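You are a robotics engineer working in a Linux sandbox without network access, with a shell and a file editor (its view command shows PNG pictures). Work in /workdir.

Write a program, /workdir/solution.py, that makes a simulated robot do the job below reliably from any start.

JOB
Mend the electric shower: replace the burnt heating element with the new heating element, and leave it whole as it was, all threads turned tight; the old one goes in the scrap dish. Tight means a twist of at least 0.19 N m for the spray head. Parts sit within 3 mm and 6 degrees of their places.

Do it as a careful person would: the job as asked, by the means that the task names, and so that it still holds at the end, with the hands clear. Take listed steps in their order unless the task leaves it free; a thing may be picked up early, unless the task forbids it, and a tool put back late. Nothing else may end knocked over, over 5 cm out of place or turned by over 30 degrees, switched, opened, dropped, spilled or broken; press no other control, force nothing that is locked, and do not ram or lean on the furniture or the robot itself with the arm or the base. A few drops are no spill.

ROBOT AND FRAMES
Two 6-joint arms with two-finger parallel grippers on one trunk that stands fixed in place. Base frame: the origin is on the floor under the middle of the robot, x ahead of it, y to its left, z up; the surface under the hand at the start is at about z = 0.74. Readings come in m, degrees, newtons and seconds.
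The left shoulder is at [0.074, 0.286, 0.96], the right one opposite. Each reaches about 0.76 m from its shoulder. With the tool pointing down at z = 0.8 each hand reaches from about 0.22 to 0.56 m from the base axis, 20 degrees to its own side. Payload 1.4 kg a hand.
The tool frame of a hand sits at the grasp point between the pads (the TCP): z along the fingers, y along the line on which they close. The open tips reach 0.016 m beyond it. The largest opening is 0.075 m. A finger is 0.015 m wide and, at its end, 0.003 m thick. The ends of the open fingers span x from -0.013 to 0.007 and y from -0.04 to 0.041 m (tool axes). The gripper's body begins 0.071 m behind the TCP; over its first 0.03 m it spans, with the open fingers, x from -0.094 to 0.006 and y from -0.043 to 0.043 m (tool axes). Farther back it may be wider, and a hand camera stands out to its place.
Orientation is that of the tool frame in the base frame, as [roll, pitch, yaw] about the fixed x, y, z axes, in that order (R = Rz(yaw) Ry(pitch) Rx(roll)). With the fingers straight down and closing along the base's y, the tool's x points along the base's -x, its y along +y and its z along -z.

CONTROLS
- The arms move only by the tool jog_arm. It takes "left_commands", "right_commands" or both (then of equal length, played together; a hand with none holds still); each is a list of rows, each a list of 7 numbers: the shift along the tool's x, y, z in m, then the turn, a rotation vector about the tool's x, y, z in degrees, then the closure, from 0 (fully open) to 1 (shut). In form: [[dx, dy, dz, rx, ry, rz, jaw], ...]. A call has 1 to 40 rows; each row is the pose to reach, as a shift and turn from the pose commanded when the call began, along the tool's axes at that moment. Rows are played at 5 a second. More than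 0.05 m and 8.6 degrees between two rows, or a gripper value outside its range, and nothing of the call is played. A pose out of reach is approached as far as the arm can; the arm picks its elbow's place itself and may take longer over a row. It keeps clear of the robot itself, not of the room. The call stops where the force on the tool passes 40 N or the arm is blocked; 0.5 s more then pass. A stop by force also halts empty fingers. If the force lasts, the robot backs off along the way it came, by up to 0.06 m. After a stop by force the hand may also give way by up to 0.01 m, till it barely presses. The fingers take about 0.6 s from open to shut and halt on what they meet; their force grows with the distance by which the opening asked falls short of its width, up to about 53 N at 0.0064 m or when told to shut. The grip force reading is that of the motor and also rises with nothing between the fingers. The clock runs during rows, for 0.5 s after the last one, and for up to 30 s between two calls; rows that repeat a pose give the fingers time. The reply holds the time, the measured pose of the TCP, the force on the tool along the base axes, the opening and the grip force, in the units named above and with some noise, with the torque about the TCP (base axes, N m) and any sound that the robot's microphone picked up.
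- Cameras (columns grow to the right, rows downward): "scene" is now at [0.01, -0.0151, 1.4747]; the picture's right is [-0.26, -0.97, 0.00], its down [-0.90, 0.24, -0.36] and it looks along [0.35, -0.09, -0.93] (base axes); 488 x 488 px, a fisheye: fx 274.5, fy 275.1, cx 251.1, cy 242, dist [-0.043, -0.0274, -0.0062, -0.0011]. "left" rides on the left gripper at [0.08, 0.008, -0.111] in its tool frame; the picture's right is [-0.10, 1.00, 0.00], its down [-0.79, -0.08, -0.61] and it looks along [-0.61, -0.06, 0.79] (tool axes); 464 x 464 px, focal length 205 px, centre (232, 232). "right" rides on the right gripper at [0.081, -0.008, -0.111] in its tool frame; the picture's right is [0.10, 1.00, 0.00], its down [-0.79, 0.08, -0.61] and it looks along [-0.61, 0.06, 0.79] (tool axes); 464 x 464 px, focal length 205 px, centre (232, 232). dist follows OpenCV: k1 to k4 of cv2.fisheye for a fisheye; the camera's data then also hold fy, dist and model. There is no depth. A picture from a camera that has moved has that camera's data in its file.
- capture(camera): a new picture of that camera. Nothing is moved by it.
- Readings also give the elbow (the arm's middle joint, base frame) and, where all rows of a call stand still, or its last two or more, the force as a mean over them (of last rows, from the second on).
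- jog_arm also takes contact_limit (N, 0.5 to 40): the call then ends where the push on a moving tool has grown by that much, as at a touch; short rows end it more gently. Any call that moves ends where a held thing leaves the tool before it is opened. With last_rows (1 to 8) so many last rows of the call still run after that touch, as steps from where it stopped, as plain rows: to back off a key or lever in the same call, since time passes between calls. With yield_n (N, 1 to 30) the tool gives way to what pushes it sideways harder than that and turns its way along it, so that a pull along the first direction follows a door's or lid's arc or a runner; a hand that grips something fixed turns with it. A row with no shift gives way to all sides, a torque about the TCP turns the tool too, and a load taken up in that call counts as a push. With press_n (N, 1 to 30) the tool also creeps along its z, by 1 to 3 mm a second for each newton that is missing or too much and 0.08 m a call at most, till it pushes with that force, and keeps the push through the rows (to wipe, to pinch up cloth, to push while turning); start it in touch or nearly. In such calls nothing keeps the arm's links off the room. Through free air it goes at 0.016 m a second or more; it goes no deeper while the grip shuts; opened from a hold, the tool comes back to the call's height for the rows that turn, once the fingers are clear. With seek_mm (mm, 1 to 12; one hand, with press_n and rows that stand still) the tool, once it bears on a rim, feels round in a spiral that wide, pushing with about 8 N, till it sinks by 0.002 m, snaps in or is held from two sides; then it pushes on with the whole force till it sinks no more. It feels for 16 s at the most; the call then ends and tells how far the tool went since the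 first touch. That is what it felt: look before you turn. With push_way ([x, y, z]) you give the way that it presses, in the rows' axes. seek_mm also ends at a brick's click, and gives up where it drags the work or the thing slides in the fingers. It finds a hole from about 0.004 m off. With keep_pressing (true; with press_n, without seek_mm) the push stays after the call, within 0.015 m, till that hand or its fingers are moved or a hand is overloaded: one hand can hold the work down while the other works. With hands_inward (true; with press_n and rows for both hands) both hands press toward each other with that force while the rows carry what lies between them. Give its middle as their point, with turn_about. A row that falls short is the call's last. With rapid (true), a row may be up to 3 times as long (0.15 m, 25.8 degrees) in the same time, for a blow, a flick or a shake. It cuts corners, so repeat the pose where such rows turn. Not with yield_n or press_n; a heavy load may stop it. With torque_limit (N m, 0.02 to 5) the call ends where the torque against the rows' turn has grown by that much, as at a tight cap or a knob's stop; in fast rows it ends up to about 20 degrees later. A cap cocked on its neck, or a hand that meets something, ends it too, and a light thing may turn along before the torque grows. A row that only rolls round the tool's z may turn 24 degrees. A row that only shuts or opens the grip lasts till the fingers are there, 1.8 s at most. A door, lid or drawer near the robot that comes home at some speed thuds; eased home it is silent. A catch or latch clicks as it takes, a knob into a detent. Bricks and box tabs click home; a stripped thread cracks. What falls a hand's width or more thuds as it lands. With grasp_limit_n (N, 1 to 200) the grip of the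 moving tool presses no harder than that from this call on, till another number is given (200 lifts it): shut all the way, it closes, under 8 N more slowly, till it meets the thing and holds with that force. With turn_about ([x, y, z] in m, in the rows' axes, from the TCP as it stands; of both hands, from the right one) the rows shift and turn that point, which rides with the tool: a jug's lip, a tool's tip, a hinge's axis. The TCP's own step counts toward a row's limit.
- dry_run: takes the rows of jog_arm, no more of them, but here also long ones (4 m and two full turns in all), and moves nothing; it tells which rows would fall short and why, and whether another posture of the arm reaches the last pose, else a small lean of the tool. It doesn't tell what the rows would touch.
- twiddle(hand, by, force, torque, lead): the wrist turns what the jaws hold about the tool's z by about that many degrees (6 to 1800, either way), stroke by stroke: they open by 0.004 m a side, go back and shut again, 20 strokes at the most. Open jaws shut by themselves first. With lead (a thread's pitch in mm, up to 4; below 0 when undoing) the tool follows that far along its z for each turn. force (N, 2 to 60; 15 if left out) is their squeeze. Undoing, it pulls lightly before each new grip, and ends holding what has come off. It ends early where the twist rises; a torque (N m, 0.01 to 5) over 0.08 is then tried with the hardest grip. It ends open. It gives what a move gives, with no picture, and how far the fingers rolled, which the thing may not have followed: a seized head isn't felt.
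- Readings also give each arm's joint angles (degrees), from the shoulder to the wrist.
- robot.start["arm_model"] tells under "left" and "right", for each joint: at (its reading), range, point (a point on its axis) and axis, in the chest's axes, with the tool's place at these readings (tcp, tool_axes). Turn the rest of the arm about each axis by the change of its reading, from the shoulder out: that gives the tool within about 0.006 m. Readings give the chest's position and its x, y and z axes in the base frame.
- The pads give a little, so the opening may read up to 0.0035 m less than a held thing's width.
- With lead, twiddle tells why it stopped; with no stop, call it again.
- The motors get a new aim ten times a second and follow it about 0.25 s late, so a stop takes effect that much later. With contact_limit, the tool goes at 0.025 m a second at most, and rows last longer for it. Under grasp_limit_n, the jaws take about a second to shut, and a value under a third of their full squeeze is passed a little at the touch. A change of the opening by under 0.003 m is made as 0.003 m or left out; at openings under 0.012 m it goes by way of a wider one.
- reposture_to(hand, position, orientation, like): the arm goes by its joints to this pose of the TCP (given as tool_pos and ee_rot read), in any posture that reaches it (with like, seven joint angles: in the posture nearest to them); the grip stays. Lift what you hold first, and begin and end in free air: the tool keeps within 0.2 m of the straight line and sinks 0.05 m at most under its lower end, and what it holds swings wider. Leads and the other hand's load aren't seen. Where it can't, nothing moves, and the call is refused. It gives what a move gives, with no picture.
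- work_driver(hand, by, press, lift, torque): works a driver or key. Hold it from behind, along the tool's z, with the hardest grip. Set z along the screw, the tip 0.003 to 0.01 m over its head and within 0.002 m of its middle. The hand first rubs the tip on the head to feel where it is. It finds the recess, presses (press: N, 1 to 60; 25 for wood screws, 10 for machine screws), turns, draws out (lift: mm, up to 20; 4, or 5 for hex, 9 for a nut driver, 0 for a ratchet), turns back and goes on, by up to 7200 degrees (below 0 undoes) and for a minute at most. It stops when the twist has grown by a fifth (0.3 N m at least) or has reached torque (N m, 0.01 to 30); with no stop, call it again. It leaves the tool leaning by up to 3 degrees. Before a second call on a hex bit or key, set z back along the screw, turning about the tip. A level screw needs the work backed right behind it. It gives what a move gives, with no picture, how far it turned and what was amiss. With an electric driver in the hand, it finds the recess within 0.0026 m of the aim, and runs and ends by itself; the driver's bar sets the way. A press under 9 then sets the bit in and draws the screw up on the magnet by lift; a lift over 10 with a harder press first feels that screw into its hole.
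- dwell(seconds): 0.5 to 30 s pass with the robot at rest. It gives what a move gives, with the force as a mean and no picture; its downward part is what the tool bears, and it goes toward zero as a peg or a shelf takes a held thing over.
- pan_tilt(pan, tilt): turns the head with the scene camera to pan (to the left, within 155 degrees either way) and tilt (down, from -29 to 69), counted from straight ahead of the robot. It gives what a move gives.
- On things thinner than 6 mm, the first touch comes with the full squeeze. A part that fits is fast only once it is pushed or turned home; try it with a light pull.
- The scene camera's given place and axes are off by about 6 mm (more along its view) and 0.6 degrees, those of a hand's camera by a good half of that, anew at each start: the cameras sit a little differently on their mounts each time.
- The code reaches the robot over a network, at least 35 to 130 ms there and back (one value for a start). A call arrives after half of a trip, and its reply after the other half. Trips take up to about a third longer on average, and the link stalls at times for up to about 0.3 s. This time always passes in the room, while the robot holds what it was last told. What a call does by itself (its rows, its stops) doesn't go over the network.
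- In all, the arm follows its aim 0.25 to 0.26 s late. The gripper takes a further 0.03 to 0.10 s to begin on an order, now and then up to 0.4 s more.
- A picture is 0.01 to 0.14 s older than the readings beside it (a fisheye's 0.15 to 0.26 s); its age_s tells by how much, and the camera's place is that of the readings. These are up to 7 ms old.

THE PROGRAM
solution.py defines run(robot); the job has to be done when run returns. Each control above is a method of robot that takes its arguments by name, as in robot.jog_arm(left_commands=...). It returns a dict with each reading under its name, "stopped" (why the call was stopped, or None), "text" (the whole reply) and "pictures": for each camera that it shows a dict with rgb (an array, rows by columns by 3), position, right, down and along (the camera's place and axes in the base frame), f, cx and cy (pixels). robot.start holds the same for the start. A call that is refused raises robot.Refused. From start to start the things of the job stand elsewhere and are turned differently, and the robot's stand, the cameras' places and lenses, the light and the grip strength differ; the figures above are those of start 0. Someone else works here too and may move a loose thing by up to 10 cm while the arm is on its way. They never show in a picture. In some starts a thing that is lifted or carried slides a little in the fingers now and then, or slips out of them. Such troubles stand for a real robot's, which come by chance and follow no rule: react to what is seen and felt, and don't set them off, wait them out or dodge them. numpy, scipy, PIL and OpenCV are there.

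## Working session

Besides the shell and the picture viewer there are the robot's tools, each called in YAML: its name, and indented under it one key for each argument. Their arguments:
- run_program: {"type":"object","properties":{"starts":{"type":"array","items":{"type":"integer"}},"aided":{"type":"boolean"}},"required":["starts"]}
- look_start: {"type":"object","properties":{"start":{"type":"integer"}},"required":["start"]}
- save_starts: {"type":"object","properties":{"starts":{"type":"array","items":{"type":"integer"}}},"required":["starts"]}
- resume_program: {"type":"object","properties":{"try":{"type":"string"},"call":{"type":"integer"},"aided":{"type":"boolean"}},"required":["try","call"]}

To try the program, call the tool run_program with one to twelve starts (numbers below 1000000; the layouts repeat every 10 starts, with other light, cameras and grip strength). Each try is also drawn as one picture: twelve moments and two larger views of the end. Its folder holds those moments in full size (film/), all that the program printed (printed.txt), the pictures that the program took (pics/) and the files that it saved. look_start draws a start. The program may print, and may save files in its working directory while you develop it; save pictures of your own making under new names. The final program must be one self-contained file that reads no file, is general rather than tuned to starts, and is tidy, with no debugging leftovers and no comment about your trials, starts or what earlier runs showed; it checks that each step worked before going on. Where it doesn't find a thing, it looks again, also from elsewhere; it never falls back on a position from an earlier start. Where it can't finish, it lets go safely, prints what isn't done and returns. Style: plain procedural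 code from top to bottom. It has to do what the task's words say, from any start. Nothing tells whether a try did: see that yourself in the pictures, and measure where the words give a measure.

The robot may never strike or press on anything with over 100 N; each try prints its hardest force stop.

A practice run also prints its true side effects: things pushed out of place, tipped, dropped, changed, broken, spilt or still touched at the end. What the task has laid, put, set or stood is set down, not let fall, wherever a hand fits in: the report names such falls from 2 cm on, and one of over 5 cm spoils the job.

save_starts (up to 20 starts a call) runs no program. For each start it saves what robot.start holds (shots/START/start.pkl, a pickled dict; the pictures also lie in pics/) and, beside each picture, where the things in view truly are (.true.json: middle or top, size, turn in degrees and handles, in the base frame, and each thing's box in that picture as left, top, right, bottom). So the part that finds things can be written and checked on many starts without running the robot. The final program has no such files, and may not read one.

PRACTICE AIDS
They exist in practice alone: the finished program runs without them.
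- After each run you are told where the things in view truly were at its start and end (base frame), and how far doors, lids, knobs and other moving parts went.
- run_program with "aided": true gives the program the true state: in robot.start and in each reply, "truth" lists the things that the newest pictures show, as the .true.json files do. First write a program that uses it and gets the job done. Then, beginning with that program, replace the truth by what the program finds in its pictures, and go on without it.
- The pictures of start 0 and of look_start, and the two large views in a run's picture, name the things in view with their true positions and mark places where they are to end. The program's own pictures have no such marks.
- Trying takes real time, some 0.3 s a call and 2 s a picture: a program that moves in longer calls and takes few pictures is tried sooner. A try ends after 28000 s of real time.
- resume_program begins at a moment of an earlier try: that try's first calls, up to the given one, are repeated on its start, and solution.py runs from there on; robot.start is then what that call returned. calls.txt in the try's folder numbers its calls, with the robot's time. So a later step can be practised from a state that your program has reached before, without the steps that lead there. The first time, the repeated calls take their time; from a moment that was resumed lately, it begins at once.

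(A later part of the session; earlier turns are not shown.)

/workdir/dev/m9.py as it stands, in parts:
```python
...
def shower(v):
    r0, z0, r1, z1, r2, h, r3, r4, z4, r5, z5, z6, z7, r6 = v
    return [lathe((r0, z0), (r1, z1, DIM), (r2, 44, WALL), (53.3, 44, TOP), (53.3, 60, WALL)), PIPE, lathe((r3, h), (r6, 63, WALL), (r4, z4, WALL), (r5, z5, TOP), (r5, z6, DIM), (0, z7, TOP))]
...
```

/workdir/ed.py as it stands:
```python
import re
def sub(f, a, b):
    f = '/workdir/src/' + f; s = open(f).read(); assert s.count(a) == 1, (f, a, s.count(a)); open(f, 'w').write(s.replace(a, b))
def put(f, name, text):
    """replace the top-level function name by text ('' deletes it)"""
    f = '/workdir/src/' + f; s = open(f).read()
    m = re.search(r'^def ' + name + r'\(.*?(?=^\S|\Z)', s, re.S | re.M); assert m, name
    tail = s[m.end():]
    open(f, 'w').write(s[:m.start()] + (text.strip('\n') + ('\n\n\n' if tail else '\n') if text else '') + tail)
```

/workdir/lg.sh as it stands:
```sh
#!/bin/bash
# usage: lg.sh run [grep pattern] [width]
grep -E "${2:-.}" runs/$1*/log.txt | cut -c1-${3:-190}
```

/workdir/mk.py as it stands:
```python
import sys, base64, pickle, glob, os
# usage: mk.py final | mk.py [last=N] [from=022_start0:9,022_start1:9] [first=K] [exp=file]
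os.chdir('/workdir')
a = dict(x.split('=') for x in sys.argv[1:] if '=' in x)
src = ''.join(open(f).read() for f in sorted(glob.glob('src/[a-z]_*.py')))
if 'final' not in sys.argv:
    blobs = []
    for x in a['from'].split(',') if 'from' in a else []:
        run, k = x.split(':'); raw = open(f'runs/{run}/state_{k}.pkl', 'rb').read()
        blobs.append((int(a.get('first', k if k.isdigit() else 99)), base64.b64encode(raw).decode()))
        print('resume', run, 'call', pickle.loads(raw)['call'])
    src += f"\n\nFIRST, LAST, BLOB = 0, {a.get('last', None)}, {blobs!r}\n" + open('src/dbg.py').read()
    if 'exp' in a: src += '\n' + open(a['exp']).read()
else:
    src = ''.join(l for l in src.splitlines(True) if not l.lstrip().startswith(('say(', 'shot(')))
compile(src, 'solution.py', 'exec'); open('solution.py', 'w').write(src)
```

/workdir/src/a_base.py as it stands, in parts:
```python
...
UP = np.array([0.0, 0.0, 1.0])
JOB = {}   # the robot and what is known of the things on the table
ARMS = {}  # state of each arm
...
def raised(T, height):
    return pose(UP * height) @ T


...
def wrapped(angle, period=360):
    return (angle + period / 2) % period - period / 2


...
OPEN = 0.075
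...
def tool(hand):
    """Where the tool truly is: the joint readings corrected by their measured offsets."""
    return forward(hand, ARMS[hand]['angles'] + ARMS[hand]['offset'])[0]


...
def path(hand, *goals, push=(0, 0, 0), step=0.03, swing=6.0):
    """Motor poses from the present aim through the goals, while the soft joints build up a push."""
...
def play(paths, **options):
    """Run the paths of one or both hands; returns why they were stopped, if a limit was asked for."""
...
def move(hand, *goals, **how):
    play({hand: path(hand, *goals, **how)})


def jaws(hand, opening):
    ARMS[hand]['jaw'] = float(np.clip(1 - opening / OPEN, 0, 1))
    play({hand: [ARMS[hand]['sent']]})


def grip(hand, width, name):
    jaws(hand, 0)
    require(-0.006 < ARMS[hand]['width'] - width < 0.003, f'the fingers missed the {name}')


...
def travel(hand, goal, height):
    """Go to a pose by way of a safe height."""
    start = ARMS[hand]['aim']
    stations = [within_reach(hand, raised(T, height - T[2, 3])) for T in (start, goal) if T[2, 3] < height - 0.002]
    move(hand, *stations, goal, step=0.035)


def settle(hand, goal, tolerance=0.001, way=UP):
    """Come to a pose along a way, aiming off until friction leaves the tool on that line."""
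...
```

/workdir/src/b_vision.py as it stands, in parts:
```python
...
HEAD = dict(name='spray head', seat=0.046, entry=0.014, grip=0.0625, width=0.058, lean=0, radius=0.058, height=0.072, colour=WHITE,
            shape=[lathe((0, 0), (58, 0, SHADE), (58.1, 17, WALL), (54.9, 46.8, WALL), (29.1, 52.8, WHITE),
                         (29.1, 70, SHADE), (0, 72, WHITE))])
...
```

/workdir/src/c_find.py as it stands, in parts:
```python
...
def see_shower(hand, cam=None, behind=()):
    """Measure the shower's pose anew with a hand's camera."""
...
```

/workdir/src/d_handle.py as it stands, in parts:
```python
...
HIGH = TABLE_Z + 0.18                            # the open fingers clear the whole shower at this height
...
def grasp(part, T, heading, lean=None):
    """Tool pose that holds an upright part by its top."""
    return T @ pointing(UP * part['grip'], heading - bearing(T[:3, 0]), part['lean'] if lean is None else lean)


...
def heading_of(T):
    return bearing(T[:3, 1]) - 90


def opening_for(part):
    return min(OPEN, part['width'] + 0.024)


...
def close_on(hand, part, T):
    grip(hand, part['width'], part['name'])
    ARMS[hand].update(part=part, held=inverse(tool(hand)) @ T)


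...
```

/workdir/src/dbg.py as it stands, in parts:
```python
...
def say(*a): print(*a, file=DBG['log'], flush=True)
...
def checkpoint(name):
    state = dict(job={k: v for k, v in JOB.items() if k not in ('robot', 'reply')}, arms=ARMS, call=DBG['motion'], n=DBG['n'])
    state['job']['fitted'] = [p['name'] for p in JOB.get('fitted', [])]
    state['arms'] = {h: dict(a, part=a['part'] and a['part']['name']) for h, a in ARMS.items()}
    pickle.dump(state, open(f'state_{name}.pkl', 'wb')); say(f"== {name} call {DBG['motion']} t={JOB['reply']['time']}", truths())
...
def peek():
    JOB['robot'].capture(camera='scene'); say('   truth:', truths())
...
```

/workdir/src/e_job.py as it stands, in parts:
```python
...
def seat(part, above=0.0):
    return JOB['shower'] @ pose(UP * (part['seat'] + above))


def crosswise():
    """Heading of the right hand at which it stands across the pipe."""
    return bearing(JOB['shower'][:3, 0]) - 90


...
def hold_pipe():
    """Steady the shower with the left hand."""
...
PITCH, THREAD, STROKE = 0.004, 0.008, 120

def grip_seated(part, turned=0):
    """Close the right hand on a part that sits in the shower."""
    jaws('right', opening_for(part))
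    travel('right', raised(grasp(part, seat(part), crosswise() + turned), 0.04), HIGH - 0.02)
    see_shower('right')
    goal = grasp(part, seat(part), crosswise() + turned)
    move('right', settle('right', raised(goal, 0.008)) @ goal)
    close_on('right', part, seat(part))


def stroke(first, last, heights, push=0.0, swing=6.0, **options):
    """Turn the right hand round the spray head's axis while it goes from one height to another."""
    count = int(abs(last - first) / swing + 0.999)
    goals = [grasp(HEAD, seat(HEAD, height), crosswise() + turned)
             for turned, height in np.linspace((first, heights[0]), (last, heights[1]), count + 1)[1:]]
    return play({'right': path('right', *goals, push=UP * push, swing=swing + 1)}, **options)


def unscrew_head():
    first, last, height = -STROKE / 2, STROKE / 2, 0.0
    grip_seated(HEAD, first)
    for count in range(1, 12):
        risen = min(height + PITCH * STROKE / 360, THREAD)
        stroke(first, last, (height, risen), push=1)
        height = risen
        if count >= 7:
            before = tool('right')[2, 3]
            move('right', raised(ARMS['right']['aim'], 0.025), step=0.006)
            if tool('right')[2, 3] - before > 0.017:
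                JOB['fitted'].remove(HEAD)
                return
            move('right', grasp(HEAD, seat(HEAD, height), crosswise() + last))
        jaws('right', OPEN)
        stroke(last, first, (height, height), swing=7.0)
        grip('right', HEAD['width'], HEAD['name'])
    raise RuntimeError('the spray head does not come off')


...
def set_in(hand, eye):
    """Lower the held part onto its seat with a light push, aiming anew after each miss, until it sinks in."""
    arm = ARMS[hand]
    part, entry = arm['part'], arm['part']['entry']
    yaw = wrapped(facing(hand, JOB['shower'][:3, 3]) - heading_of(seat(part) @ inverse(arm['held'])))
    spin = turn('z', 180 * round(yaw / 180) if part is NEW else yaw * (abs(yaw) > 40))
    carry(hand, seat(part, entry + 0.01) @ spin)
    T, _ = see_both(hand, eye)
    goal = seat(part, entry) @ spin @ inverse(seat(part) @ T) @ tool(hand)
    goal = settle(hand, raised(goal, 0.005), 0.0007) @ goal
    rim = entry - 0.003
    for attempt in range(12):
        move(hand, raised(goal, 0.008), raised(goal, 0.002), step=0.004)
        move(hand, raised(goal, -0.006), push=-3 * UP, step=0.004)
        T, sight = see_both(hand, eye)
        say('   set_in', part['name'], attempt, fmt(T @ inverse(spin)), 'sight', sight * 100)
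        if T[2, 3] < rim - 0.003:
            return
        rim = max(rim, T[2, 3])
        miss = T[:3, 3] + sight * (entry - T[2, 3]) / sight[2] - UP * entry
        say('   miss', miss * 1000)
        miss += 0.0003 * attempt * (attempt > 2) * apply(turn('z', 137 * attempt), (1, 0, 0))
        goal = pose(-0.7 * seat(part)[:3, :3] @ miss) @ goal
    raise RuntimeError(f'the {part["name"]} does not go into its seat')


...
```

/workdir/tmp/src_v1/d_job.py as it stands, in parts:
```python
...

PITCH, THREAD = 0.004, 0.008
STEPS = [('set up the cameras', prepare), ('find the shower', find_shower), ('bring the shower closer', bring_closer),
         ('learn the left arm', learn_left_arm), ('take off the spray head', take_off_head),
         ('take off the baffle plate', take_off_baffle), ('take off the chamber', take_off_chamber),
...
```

View /workdir/tmp/m.png

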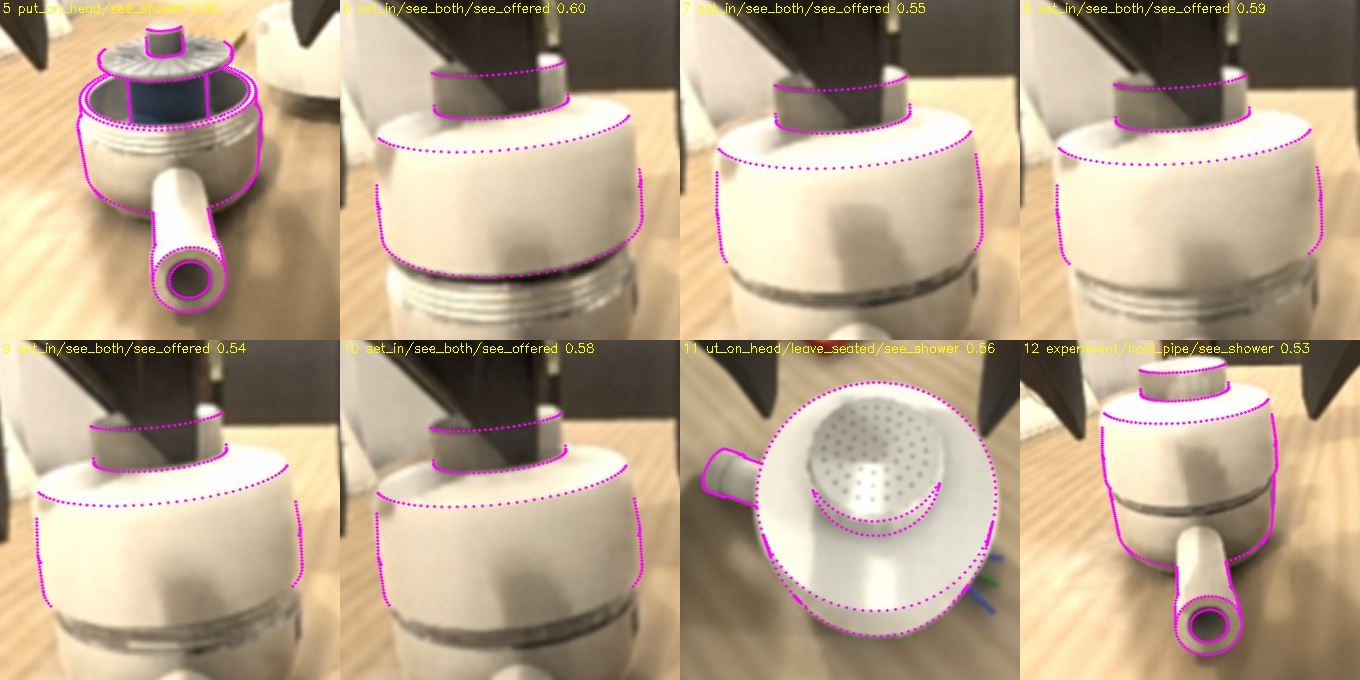

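```bash
cd /workdir && ./lg.sh 028 "set_in" 200 | head -22
```

```text
  #298 t409 put_on_head/set_in/carry r n15 p[381.5 -30.1 880.9] lag[ 0.5 -0.2  3.2][ 0.1 -0.  -0.5] F[0.7, 0.2, -0.2] T[-0.02, 0.02, 0.03] w0.0571 
v6 set_in/see_both/see_offered share 0.60 [367.3 -43.2 801.7] yaw11.2 tilt[1.  0.9]
  #300 t411 put_on_head/set_in/settle r n2 p[381.  -30.5 875.8] lag[-0.1 -1.4 -3.1][-0.6  0.6 -0.4] F[-1.7, -0.6, -1.1] T[-0.01, -0.05, 0.0] w0.0571 
  #301 t412 put_on_head/set_in/settle r n2 p[381.3 -28.2 878.3] lag[ 0.1 -0.1 -3. ][-0.6  0.6 -0.2] F[0.6, -0.3, 0.7] T[-0.05, 0.01, 0.0] w0.0571 
  #302 t413 put_on_head/set_in/settle r n2 p[380.7 -29.4 877.9] lag[-0.3 -0.6 -3.9][-0.6  0.5 -0.3] F[1.1, 2.0, -0.8] T[-0.04, 0.03, -0.04] w0.0571 
  #303 t414 put_on_head/set_in r n3 p[381.1 -28.7 877.2] lag[-0.2 -0.1 -2.1][-0.4  0.3 -0.3] F[0.7, 1.3, -0.1] T[0.02, -0.02, 0.03] w0.0571 
  #304 t415 put_on_head/set_in r n4 p[380.7 -28.5 869.9] lag[0.2 0.9 6.4][ 0.2 -0.2 -0.2] F[-0.6, 0.1, 1.5] T[-0.16, 0.05, -0.02] w0.0571 
v7 set_in/see_both/see_offered share 0.55 [366.9 -40.5 790.5] yaw11.7 tilt[0.2 0.2]
   set_in spray head 0 [ 0.5  1.  10.3] yaw0.0 tilt[ 0.5 -0.5] sight [-92.2   3.7 -38.6]
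  #306 t418 put_on_head/set_in r n8 p[384.3 -33.4 877.3] lag[-0.5  1.1 -1.9][-0.4  0.4 -0.1] F[2.2, 3.2, -0.1] T[-0.05, 0.05, -0.04] w0.0571 
  #307 t419 put_on_head/set_in r n4 p[383.  -33.9 874.3] lag[-1.1  1.3 10.8][ 0.5 -0.2 -0.2] F[-0.9, -1.1, 5.3] T[0.11, 0.24, -0.03] w0.0571 
v8 set_in/see_both/see_offered share 0.59 [367.4 -43.6 795.3] yaw11.7 tilt[ 0.5 -0.1]
   set_in spray head 1 [-2.5  2.  15.2] yaw0.0 tilt[ 0.  -0.7] sight [-92.9   4.  -36.9]
  #309 t422 put_on_head/set_in r n8 p[384.2 -29.4 879.7] lag[-0.1  1.   0.4][0.  0.3 0. ] F[1.1, -1.2, 0.3] T[-0.01, 0.04, 0.01] w0.0571 
  #310 t423 put_on_head/set_in r n4 p[384.5 -29.3 873.7] lag[ 0.9  1.8 10.2][ 0.8 -0.2  0. ] F[2.0, 1.1, 6.0] T[0.0, 0.27, -0.05] w0.0571 
v9 set_in/see_both/see_offered share 0.54 [367.9 -40.9 794.3] yaw11.9 tilt[2.1 0.6]
   set_in spray head 2 [-0.2  0.3 14.1] yaw0.2 tilt[-0.  -2.4] sight [-92.7   3.5 -37.4]
  #312 t426 put_on_head/set_in r n8 p[383.  -29.6 877.3] lag[-1.3  0.3 -2. ][-0.1  0.8  0.2] F[-0.1, 0.2, -0.3] T[0.0, 0.0, 0.01] w0.0571 
  #313 t427 put_on_head/set_in r n4 p[383.2 -29.1 870.9] lag[-0.4  1.5  7.4][0.4 0.  0.1] F[0.3, 2.0, 4.6] T[-0.08, -0.14, -0.02] w0.0571 
v10 set_in/see_both/see_offered share 0.58 [367.3 -42.2 790.8] yaw12.0 tilt[2.7 0.1]
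   set_in spray head 3 [-1.1  1.4 10.6] yaw0.3 tilt[-0.8 -2.7] sight [-92.3   3.9 -38.4]
```

```bash
cd /workdir && ls runs | tail -3 && grep -n "stroke\|STROKE" src/e_job.py | head -30; ./lg.sh 022 "unscrew_head/stroke" 200 | head -8; ./lg.sh 021 "meet" 300 | head
```

```text
026_start1
027_start1
028_start1
97:PITCH, THREAD, STROKE = 0.004, 0.008, 120
110:def stroke(first, last, heights, push=0.0, swing=6.0, **options):
119:    first, last, height = -STROKE / 2, STROKE / 2, 0.0
122:        risen = min(height + PITCH * STROKE / 360, THREAD)
123:        stroke(first, last, (height, risen), push=1)
133:        stroke(last, first, (height, height), swing=7.0)
runs/022_start0/log.txt:  #52 t70 take_off_head/unscrew_head/stroke r n20 p[389.2 -38.9 863.4] lag[ 0.5 -0.2 -2.4][ 0.5  0.5 -0.4] F[1.5, 0.7, 1.2] T[-0.17, 0.28, -0.06] w0.057 
runs/022_start0/log.txt:  #54 t76 take_off_head/unscrew_head/stroke r n18 p[382.  -36.1 857.5] lag[-2.   1.  -3.3][-0.3  0.6  0.5] F[2.8, 2.0, 0.6] T[-0.03, 0.01, 0.01] w0.075 
runs/022_start0/log.txt:  #56 t82 take_off_head/unscrew_head/stroke r n20 p[388.9 -41.2 862.5] lag[ 0.2 -2.4 -4.7][-0.4  0.5 -0.7] F[2.8, 2.2, -0.6] T[-0.11, 0.05, -0.04] w0.0573 
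runs/022_start0/log.txt:  #58 t87 take_off_head/unscrew_head/stroke r n18 p[382.1 -37.6 859.2] lag[-1.9 -0.5 -3. ][-0.3  0.6  0.3] F[2.2, 2.1, 0.5] T[-0.02, 0.03, 0.04] w0.075 
runs/022_start0/log.txt:  #60 t93 take_off_head/unscrew_head/stroke r n20 p[389.2 -41.1 864.2] lag[ 0.5 -2.3 -4.3][-0.5  0.4 -1. ] F[0.3, 0.1, -0.4] T[0.14, -0.15, -0.07] w0.057 
runs/022_start0/log.txt:  #62 t99 take_off_head/unscrew_head/stroke r n18 p[381.8 -37.4 860.7] lag[-2.2 -0.3 -2.8][-0.5  0.6  0.3] F[-2.0, -0.9, -0.5] T[0.01, -0.01, 0.01] w0.075 
runs/022_start0/log.txt:  #64 t105 take_off_head/unscrew_head/stroke r n20 p[389.  -42.1 865.6] lag[ 0.3 -3.3 -4.2][-0.6  0.4 -0.9] F[3.5, 1.9, 0.6] T[-0.01, -0.11, -0.04] w0.057 
runs/022_start0/log.txt:  #66 t110 take_off_head/unscrew_head/stroke r n18 p[382.  -36.9 861.9] lag[-2.   0.2 -2.9][-0.4  0.5  0.5] F[2.3, 2.3, 1.1] T[-0.03, 0.02, 0.01] w0.075 
```

View /workdir/runs/028_start1/film.png

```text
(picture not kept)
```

```bash
cd /workdir && cat > tmp/e1.py <<'EOF'
from ed import *
sub('e_job.py', "PITCH, THREAD, STROKE = 0.004, 0.008, 120\n", """PITCH, THREAD = 0.004, 0.008
CLOCKWISE, ANTICLOCKWISE = -50, 40  # ends of the right hand's strokes, between which it clears the left hand
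""")
put('e_job.py', 'grip_seated', '''def grip_seated(part):
    """Close the right hand on a part that sits in the shower."""
    above = JOB['loose'] * (part is HEAD)
    jaws('right', opening_for(part))
    travel('right', raised(grasp(part, seat(part, above), crosswise()), 0.04), HIGH - 0.02)
    see_shower('right')
    goal = grasp(part, seat(part, above), crosswise())
    move('right', settle('right', raised(goal, 0.008)) @ goal)
    close_on('right', part, seat(part, above))
''')
put('e_job.py', 'stroke', '''def stroke(last, lead=PITCH, push=0.0, swing=6.0, **options):
    """Turn the right hand round the spray head's axis, following its thread; returns why it stopped early."""
    def turned():
        return wrapped(heading_of(tool('right')) - crosswise())

    def height(angle):
        return float(np.clip(loose + lead * (angle - first) / 360, 0, THREAD))

    first, loose = turned(), JOB['loose']
    angles = np.linspace(first, last, int(abs(last - first) / swing) + 2)[1:]
    goals = [grasp(HEAD, seat(HEAD, height(angle)), crosswise() + angle) for angle in angles]
    stopped = play({'right': path('right', *goals, push=UP * push, swing=swing + 1)}, **options)
    JOB['loose'] = height(turned())
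    return stopped


def grip_anew(angle):
    jaws('right', OPEN)
    stroke(angle, lead=0, swing=7.0)
    grip('right', HEAD['width'], HEAD['name'])
''')
put('e_job.py', 'unscrew_head', '''def unscrew_head():
    grip_seated(HEAD)
    for _ in range(16):
        run_out = JOB['loose'] > THREAD - 0.0004
        stroke(ANTICLOCKWISE, push=1)
        if run_out:
            before, aim = tool('right')[2, 3], ARMS['right']['aim']
            move('right', grasp(HEAD, seat(HEAD, THREAD), crosswise() + ANTICLOCKWISE), raised(aim, 0.025), step=0.006)
            if tool('right')[2, 3] - before > 0.017:
                JOB['fitted'].remove(HEAD)
                return
            move('right', aim)
        grip_anew(CLOCKWISE)
    raise RuntimeError('the spray head does not come off')
''')
sub('e_job.py', "miss = T[:3, 3] + sight * (entry - T[2, 3]) / sight[2] - UP * entry", "miss = (T[:3, 3] + sight * (T[2, 3] - entry)) * (1, 1, 0)")
EOF
python3 - < tmp/e1.py; cat > tmp/x1.py <<'EOF'
def experiment():
    hold_pipe()
    grip_seated(HEAD)
    for count in range(8):
        say('stop', stroke(CLOCKWISE, push=-2, torque_limit=0.3), JOB['loose'] * 1000)
        peek()
        grip_anew(ANTICLOCKWISE)
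        if count == 6: break
    checkpoint('x')
    for angle in range(36, -50, -4):
        stroke(angle, push=-2)
        if JOB['reply']['right_torque'][2] > 0.8: break
    jaws('right', OPEN); peek()
EOF
python3 mk.py from=028_start1:14 exp=tmp/x1.py
```

```text
resume 028_start1 call 316
```

resume_program:
  try: "028_start1"
  call: 316
  aided: true

```text
start 1: the program ran to its end; ended at 529 s after 73 calls; force stops 0; side effects: wj shower is still touched; picture: runs/029_start1/film.png
truly, at the start (base frame, m): electric shower middle [0.499, -0.131, 0.77], turned -97.0 degrees; new heating element middle [0.526, -0.285, 0.752], turned -91.0 degrees; spray head middle [0.497, -0.148, 0.822], turned -97.0 degrees; scrap dish top [0.508, 0.172, 0.744], turned -88.0 degrees; card holder middle [0.457, -0.311, 0.747], turned -88.0 degrees; scrap dish middle [0.508, 0.172, 0.752], turned -88.0 degrees
truly, at the end (base frame, m): electric shower middle [0.378, -0.024, 0.77], turned -64.0 degrees; spray head middle [0.386, -0.039, 0.823], turned 34.0 degrees; burnt heating element middle [0.516, 0.181, 0.757], turned -45.0 degrees; scrap dish top [0.508, 0.172, 0.744], turned -88.0 degrees; scrap dish middle [0.508, 0.172, 0.752], turned -88.0 degrees; card holder middle [0.457, -0.311, 0.747], turned -88.0 degrees; leaflet middle [0.805, -0.145, 0.873], turned -96.0 degrees
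```

```bash
cd /workdir && grep -E "stroke r|^stop|truth|== x" runs/029_start1/log.txt | grep -v "grip_anew" | sed -E 's/baffle pl[^|]*\|//; s/\| burnt.*//; s/experiment\///' | cut -c1-260
```

```text
  #331 t448 stroke r n9 p[381.3 -28.1 870.2] lag[-0.7  2.6  4.6][0.4 0.1 0.9] F[3.1, 0.9, 1.9] T[0.3, 0.04, 0.06] w0.0557 
stop None 7.453649863990004
   truth: electric  [0.378, -0.024, 0.77] y-64.0 t0 [0.739, 0.801] | spray hea [0.386, -0.04, 0.83] y-65.0 t0 [0.793, 0.867] 
  #336 t457 stroke r n15 p[380.7 -27.5 866.9] lag[-1.3  3.2  2.3][0.4 0.2 0.8] F[4.2, 1.9, 1.5] T[0.13, 0.18, 0.11] w0.0559 
stop None 6.464867208837334
   truth: electric  [0.378, -0.024, 0.77] y-64.0 t0 [0.739, 0.801] | spray hea [0.386, -0.039, 0.829] y-154.0 t0 [0.792, 0.866] 
  #341 t467 stroke r n15 p[379.4 -27.2 865.6] lag[-2.6  3.5  2. ][0.5 0.8 0.8] F[-2.3, -0.9, 0.5] T[0.21, -0.22, 0.06] w0.0562 
stop None 5.475697860441395
   truth: electric  [0.378, -0.024, 0.77] y-64.0 t1 [0.739, 0.802] | spray hea [0.386, -0.039, 0.828] y117.0 t1 [0.791, 0.865] 
  #346 t476 stroke r n15 p[378.7 -26.8 864.3] lag[-3.3  3.9  1.7][0.4 0.6 0.9] F[-0.9, -0.9, 0.8] T[0.32, -0.16, 0.07] w0.0562 
stop None 4.487729244343231
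   truth: electric  [0.378, -0.024, 0.77] y-64.0 t1 [0.739, 0.801] | spray hea [0.386, -0.039, 0.827] y27.0 t1 [0.79, 0.864] 
  #351 t486 stroke r n15 p[379.7 -27.2 864.5] lag[-2.3  3.5  2.8][0.5 0.2 0.6] F[4.0, 3.1, 0.5] T[0.1, 0.15, 0.07] w0.0564 
stop None 3.498923553649876
   truth: electric  [0.377, -0.024, 0.77] y-64.0 t0 [0.739, 0.801] | spray hea [0.385, -0.04, 0.826] y-61.0 t0 [0.789, 0.863] 
  #356 t495 stroke r n15 p[380.9 -28.1 863.4] lag[-1.1  2.6  2.7][0.5 0.4 0.7] F[0.3, -0.2, 1.2] T[0.18, -0.18, 0.07] w0.0566 
stop None 2.509988177658632
   truth: electric  [0.378, -0.024, 0.77] y-64.0 t1 [0.739, 0.802] | spray hea [0.386, -0.04, 0.825] y-150.0 t1 [0.788, 0.862] 
  #361 t504 stroke r n15 p[380.3 -27.1 862.3] lag[-1.8  3.6  2.6][0.4 0.2 0.7] F[0.8, 0.8, 0.9] T[0.21, 0.1, 0.09] w0.0566 
stop None 1.5212410966499617
   truth: electric  [0.378, -0.024, 0.77] y-64.0 t1 [0.739, 0.802] | spray hea [0.386, -0.039, 0.824] y121.0 t1 [0.787, 0.861] 
== x call 365 t=510.0 electric  [0.378, -0.024, 0.77] y-64.0 t1 [0.739, 0.801] | spray hea [0.387, -0.04, 0.824] y121.0 t1 [0.787, 0.861] 
  #366 t511 stroke r n2 p[381.3 -30.6 861.2] lag[-1.2 -0.9  2.5][-0.4  0.2  0.6] F[0.2, -1.0, 0.2] T[0.13, 0.18, 0.06] w0.0569 
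  #367 t512 stroke r n1 p[381.4 -31.1 861.2] lag[-1.1 -1.3  2.6][-0.2  0.   0.8] F[0.3, -0.5, 0.9] T[-0.02, 0.12, 0.05] w0.0569 
  #368 t512 stroke r n1 p[380.7 -30.5 861.5] lag[-1.8 -0.6  3. ][-0.2  0.2  0.7] F[1.0, 0.6, 0.7] T[0.06, 0.13, 0.08] w0.0569 
  #369 t513 stroke r n1 p[380.5 -30.9 861. ] lag[-1.9 -0.9  2.6][-0.3  0.2  0.8] F[-0.8, -1.3, -0.4] T[0.07, 0.15, 0.02] w0.0569 
  #370 t514 stroke r n1 p[379.2 -30.1 860.7] lag[-3.2 -0.   2.4][-0.4  0.2  0.9] F[-3.8, -2.9, -0.3] T[0.27, -0.1, 0.05] w0.0569 
  #371 t515 stroke r n1 p[380.3 -31.  860.7] lag[-2.1 -0.8  2.4][-0.2  0.2  0.4] F[0.5, -1.2, -0.2] T[-0.06, 0.15, 0.02] w0.0569 
  #372 t516 stroke r n1 p[380.3 -30.8 860.5] lag[-2.1 -0.5  2.3][-0.4  0.3  0.8] F[-0.4, 1.1, 1.9] T[0.17, 0.1, 0.04] w0.0569 
  #373 t517 stroke r n1 p[380.1 -30.5 860.6] lag[-2.3 -0.2  2.4][-0.2  0.4  0.9] F[0.7, 0.2, 0.7] T[-0.01, -0.03, 0.05] w0.0569 
  #374 t517 stroke r n1 p[380.1 -30.4 860.3] lag[-2.2 -0.   2.2][-0.4  0.5  0.9] F[-1.0, -0.8, 1.8] T[0.27, 0.01, 0.02] w0.0569 
  #375 t518 stroke r n1 p[379.1 -29.8 861.1] lag[-3.2  0.7  3. ][-0.3  0.5  0.8] F[3.1, 0.6, -0.7] T[0.07, -0.11, 0.09] w0.0569 
  #376 t519 stroke r n1 p[378.5 -28.8 860.5] lag[-3.8  1.7  2.4][-0.4  0.4  1. ] F[-0.8, -3.9, 1.3] T[0.37, 0.07, 0.06] w0.0569 
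  #377 t520 stroke r n1 p[378.2 -29.  860.7] lag[-4.1  1.6  2.6][-0.3  0.5  1. ] F[-0.6, -1.5, -0.6] T[0.24, -0.02, 0.05] w0.0569 
  #378 t520 stroke r n1 p[379.4 -30.2 860.8] lag[-2.8  0.4  2.7][-0.2  0.4  0.9] F[0.4, -0.3, -0.1] T[0.17, 0.0, 0.06] w0.0569 
  #379 t521 stroke r n1 p[379.5 -28.4 860.8] lag[-2.7  2.2  2.7][-0.2  0.5  0.8] F[1.2, 1.2, 1.5] T[0.26, -0.02, 0.07] w0.0569 
  #380 t522 stroke r n1 p[379.2 -28.  860.9] lag[-3.   2.7  2.8][-0.   0.3  0.9] F[3.2, 2.8, 2.0] T[0.05, 0.15, 0.09] w0.0569 
  #381 t523 stroke r n1 p[379.3 -28.4 860.3] lag[-2.9  2.3  2.1][-0.1  0.6  1. ] F[-2.0, -2.1, 0.9] T[0.2, -0.07, 0.07] w0.0569 
  #382 t524 stroke r n1 p[379.7 -28.1 860.5] lag[-2.5  2.6  2.3][-0.1  0.6  0.7] F[-0.8, 0.3, 1.2] T[0.13, -0.14, 0.08] w0.0569 
  #383 t524 stroke r n1 p[379.6 -28.  860.8] lag[-2.5  2.7  2.5][0.1 0.3 0.7] F[2.6, 1.0, 2.1] T[0.07, 0.12, 0.05] w0.0569 
  #384 t525 stroke r n1 p[379.6 -27.8 860.9] lag[-2.5  2.9  2.5][0.2 0.5 0.9] F[-0.7, 0.2, 0.5] T[0.05, -0.13, 0.04] w0.0569 
  #385 t526 stroke r n1 p[379.4 -27.7 860.8] lag[-2.7  3.   2.4][0.2 0.5 0.9] F[-0.7, 0.0, 0.6] T[0.1, -0.16, 0.09] w0.0569 
  #386 t527 stroke r n1 p[379.7 -27.6 861. ] lag[-2.4  3.1  2.5][0.4 0.3 0.5] F[2.4, 0.6, 2.3] T[0.0, 0.08, 0.01] w0.0569 
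  #387 t528 stroke r n1 p[379.  -26.8 860.7] lag[-3.1  3.9  2.1][0.4 0.2 0.9] F[2.9, 0.3, 3.6] T[0.11, 0.08, 0.06] w0.0569 
   truth: electric  [0.378, -0.024, 0.77] y-64.0 t0 [0.739, 0.801] | spray hea [0.386, -0.039, 0.823] y34.0 t0 [0.786, 0.86] 
```

```bash
cd /workdir && cat > tmp/x1.py <<'EOF'
def experiment():
    stroke(CLOCKWISE, push=-2, torque_limit=0.3)
    grip_anew(ANTICLOCKWISE)
    checkpoint('y')
    for angle in range(37, -50, -3):
        stroke(angle, push=-2)
        if JOB['reply']['right_torque'][2] > 0.13: peek(); say('  angle', angle, wrapped(heading_of(tool('right')) - crosswise()), JOB['reply']['left_wrist_force'])
        if JOB['reply']['right_torque'][2] > 1.8 or 'heard' in JOB['reply']['text']: break
    jaws('right', OPEN); peek()
EOF
python3 mk.py from=029_start1:x exp=tmp/x1.py
```

```text
resume 029_start1 call 365
```

resume_program:
  try: "029_start1"
  call: 365
  aided: true

```text
start 1: the program ran to its end; ended at 548 s after 54 calls; force stops 0; side effects: wj shower is still touched; wj spray is still touched; picture: runs/030_start1/film.png
truly, at the start (base frame, m): electric shower middle [0.499, -0.131, 0.77], turned -97.0 degrees; new heating element middle [0.526, -0.285, 0.752], turned -91.0 degrees; spray head middle [0.497, -0.148, 0.822], turned -97.0 degrees; scrap dish top [0.508, 0.172, 0.744], turned -88.0 degrees; card holder middle [0.457, -0.311, 0.747], turned -88.0 degrees; scrap dish middle [0.508, 0.172, 0.752], turned -88.0 degrees
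truly, at the end (base frame, m): electric shower middle [0.369, -0.028, 0.771], turned -68.0 degrees; spray head middle [0.377, -0.044, 0.824], turned -21.0 degrees; burnt heating element middle [0.516, 0.181, 0.757], turned -45.0 degrees; scrap dish top [0.508, 0.172, 0.744], turned -88.0 degrees; scrap dish middle [0.508, 0.172, 0.752], turned -88.0 degrees; card holder middle [0.457, -0.311, 0.747], turned -88.0 degrees; leaflet middle [0.805, -0.145, 0.873], turned -96.0 degrees
```

```bash
cd /workdir && grep -E "stroke r|angle|truth|== y" runs/030_start1/log.txt | grep -v "grip_anew" | sed -E 's/baffle pl[^|]*\|//; s/\| burnt.*//; s/experiment\///; s/ p\[[^]]*\]//; s/t. \[0.7[^]]*\]//g' | cut -c1-200
```

```text
  #366 t514 stroke r n15 lag[-2.   3.5  2.6][0.3 0.5 1.1] F[-0.5, 0.9, 2.1] T[0.15, -0.24, 0.03] w0.0569 
== y call 369 t=519.3 electric  [0.379, -0.024, 0.77] y-64.0  | spray hea [0.387, -0.04, 0.823] y33.0  
  #370 t520 stroke r n2 lag[-0.8 -0.7  2.9][-0.2  0.2  0.8] F[1.3, -0.8, 1.7] T[0.19, 0.1, 0.02] w0.0571 
  #371 t521 stroke r n1 lag[-1.  -2.1  2.6][-0.3  0.4  0.5] F[-3.9, -4.7, 0.8] T[0.15, -0.11, 0.04] w0.0571 
  #372 t522 stroke r n1 lag[-1.9 -0.9  2.6][-0.3  0.3  0.9] F[0.3, -2.2, 0.6] T[0.18, 0.12, 0.05] w0.0571 
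  #373 t523 stroke r n1 lag[-1.9 -1.1  2.6][-0.4  0.4  0.9] F[-1.3, -1.9, 0.1] T[0.21, -0.01, 0.06] w0.0571 
  #374 t524 stroke r n1 lag[-1.8 -0.8  2.8][-0.3  0.3  1. ] F[0.3, 0.2, 0.1] T[0.06, 0.19, 0.04] w0.0571 
  #375 t524 stroke r n1 lag[-2.9  0.   2.8][-0.4  0.3  0.7] F[-0.4, -2.2, 0.7] T[0.14, 0.26, 0.08] w0.0571 
  #376 t525 stroke r n1 lag[-2.3 -0.7  2.4][-0.2  0.3  0.9] F[0.1, -0.7, 0.6] T[0.07, 0.22, 0.03] w0.0571 
  #377 t526 stroke r n1 lag[-2.5 -0.8  2.4][-0.3  0.5  0.7] F[0.9, -1.9, 0.5] T[0.07, 0.11, 0.05] w0.0571 
  #378 t527 stroke r n1 lag[-2.4 -0.7  2.5][-0.2  0.4  1.2] F[0.3, -0.5, -1.1] T[-0.11, 0.08, 0.08] w0.0571 
  #379 t528 stroke r n1 lag[-2.9 -0.5  2.4][-0.4  0.4  1.3] F[-1.9, -1.6, -0.5] T[0.23, 0.14, 0.11] w0.0571 
  #380 t528 stroke r n1 lag[-2.7 -0.1  2.8][-0.2  0.5  1.6] F[1.1, 2.0, 1.0] T[0.02, -0.18, 0.21] w0.0571 
   truth: electric  [0.378, -0.024, 0.77] y-64.0  | spray hea [0.386, -0.039, 0.823] y2.0  
  angle 7 8.55608122440941 [2.2, 0.6, -0.2]
  #382 t529 stroke r n1 lag[-3.3  0.1  2.4][-0.3  0.5  1.6] F[-2.0, -2.0, -0.8] T[0.07, -0.14, 0.18] w0.0571 
   truth: electric  [0.378, -0.023, 0.77] y-64.0  | spray hea [0.386, -0.039, 0.823] y-1.0  
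  angle 4 5.5615606173399215 [0.9, 1.7, 0.3]
  #384 t530 stroke r n1 lag[-3.1  0.1  2.6][-0.3  0.5  2.1] F[-0.9, -0.6, -0.8] T[0.12, -0.16, 0.24] w0.0571 
   truth: electric  [0.378, -0.023, 0.77] y-64.0  | spray hea [0.386, -0.039, 0.823] y-3.0  
  angle 1 3.066698599003132 [-0.1, 1.2, -0.5]
  #386 t531 stroke r n1 lag[-3.   0.5  2.9][-0.3  0.3  2.5] F[0.4, 0.1, 1.8] T[0.1, -0.02, 0.3] w0.0571 
   truth: electric  [0.378, -0.023, 0.77] y-64.0  | spray hea [0.386, -0.039, 0.823] y-6.0  
  angle -2 0.47382284061256996 [0.5, 2.0, 1.2]
  #388 t532 stroke r n1 lag[-3.3  0.4  2.8][-0.3  0.3  2.7] F[-0.4, 0.1, 0.8] T[0.2, 0.05, 0.29] w0.0571 
   truth: electric  [0.378, -0.024, 0.77] y-64.0  | spray hea [0.385, -0.039, 0.823] y-9.0  
  angle -5 -2.319937789261928 [0.7, 1.1, 0.5]
  #390 t533 stroke r n1 lag[-3.8 -0.   2.4][-0.4  0.4  2.8] F[-4.5, -2.6, 1.1] T[0.32, -0.12, 0.42] w0.0571 
   truth: electric  [0.378, -0.024, 0.77] y-64.0  | spray hea [0.385, -0.039, 0.823] y-12.0  
  angle -8 -5.217477227388855 [0.1, 1.4, 0.4]
  #392 t534 stroke r n1 lag[-4.2  0.5  2.4][-0.3  0.6  2.9] F[-1.6, -1.6, 0.5] T[0.21, -0.06, 0.34] w0.0571 
   truth: electric  [0.378, -0.024, 0.77] y-64.0  | spray hea [0.385, -0.039, 0.823] y-15.0  
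  angle -11 -8.118601351508858 [-0.9, 0.2, -0.5]
  #394 t534 stroke r n1 lag[-4.5  0.4  2. ][-0.3  0.7  3.2] F[-4.5, -2.9, 0.7] T[0.22, -0.12, 0.47] w0.0571 
   truth: electric  [0.377, -0.024, 0.77] y-65.0  | spray hea [0.384, -0.039, 0.823] y-17.0  
  angle -14 -10.820238491104305 [1.7, 0.6, 0.2]
  #396 t536 stroke r n2 lag[-6.9 -0.8  2.3][-0.6  0.8  5.1] F[-1.9, -1.7, -0.2] T[0.23, -0.06, 0.68] w0.0571 
   truth: electric  [0.374, -0.025, 0.77] y-66.0  | spray hea [0.382, -0.041, 0.823] y-18.0  
  angle -17 -11.918565981472625 [0.0, 1.9, -0.4]
  #398 t536 stroke r n2 lag[-9.  -1.6  2.4][-0.8  1.4  6.8] F[-2.5, -0.8, 0.4] T[0.25, -0.09, 0.92] w0.0571 
   truth: electric  [0.372, -0.027, 0.771] y-67.0  | spray hea [0.379, -0.042, 0.823] y-19.0  
  angle -20 -13.235797171794161 [2.0, 1.2, 0.5]
  #400 t538 stroke r n2 lag[-10.3  -2.7   2.1][-1.1  1.6  8.1] F[-3.7, -2.2, -1.0] T[0.26, -0.05, 1.1] w0.0571 
   truth: electric  [0.371, -0.027, 0.771] y-67.0  | spray hea [0.378, -0.043, 0.823] y-20.0  
  angle -23 -14.932056516529542 [1.6, 2.1, 0.2]
  #402 t539 stroke r n2 lag[-12.4  -2.8   3. ][-1.2  1.9  7.1] F[2.5, 0.2, 2.3] T[0.2, -0.01, 0.81] w0.0574 
   truth: electric  [0.37, -0.027, 0.771] y-68.0  | spray hea [0.378, -0.043, 0.823] y-20.0  
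  angle -26 -18.927678088169785 [2.5, 1.1, -0.5]
  #404 t540 stroke r n2 lag[-14.6  -2.6   2.7][-1.1  2.7  6.2] F[-0.3, 0.9, 0.4] T[0.11, 0.02, 0.89] w0.0569 
   truth: electric  [0.37, -0.027, 0.771] y-68.0  | spray hea [0.378, -0.043, 0.823] y-20.0  
  angle -29 -22.846659563794674 [1.6, -0.1, -0.1]
  #406 t541 stroke r n2 lag[-15.9  -2.    2.4][-0.9  2.8  5.3] F[-1.8, 1.4, 2.1] T[0.15, 0.03, 0.58] w0.0562 
   truth: electric  [0.37, -0.027, 0.771] y-68.0  | spray hea [0.378, -0.043, 0.823] y-20.0  
  angle -32 -26.75431640226185 [1.3, 1.1, -1.2]
  #408 t542 stroke r n2 lag[-16.4  -0.7   2.9][-0.8  3.   4.4] F[2.3, 3.6, 1.7] T[0.03, 0.27, 0.61] w0.0557 
   truth: electric  [0.372, -0.027, 0.771] y-67.0  | spray hea [0.379, -0.042, 0.823] y-20.0  
  angle -35 -30.65501629696081 [1.4, -0.5, 0.3]
  #410 t543 stroke r n2 lag[-17.3  -1.1   2.3][-0.5  2.8  6.8] F[-2.4, -1.1, 0.2] T[0.11, 0.01, 0.89] w0.0557 
   truth: electric  [0.371, -0.027, 0.771] y-67.0  | spray hea [0.379, -0.043, 0.823] y-20.0  
  angle -38 -31.267244292800058 [1.5, 0.9, 0.1]
  #412 t544 stroke r n2 lag[-17.2  -1.4   2.1][-0.4  2.8  7.9] F[-2.1, -2.8, 1.1] T[0.33, -0.04, 1.15] w0.0557 
   truth: electric  [0.371, -0.027, 0.771] y-68.0  | spray hea [0.378, -0.043, 0.823] y-21.0  
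  angle -41 -33.17250276411838 [2.2, 2.6, -0.2]
  #414 t545 stroke r n2 lag[-18.9  -1.8   2.4][-0.6  2.8  9.4] F[1.2, -1.1, 2.9] T[0.31, 0.01, 1.28] w0.0557 
   truth: electric  [0.369, -0.028, 0.771] y-69.0  | spray hea [0.376, -0.044, 0.823] y-22.0  
  angle -44 -34.66205240428616 [2.1, 2.6, 1.1]
  #416 t546 stroke r n3 lag[-20.4  -2.2   2.4][-0.7  3.  10.2] F[-1.1, 0.7, 1.7] T[0.17, -0.01, 1.35] w0.0557 
   truth: electric  [0.368, -0.029, 0.771] y-70.0  | spray hea [0.375, -0.045, 0.823] y-22.0  
  angle -47 -36.861858357614324 [2.4, 1.6, 0.1]
   truth: electric  [0.369, -0.028, 0.771] y-68.0  | spray hea [0.377, -0.044, 0.824] y-21.0  
```

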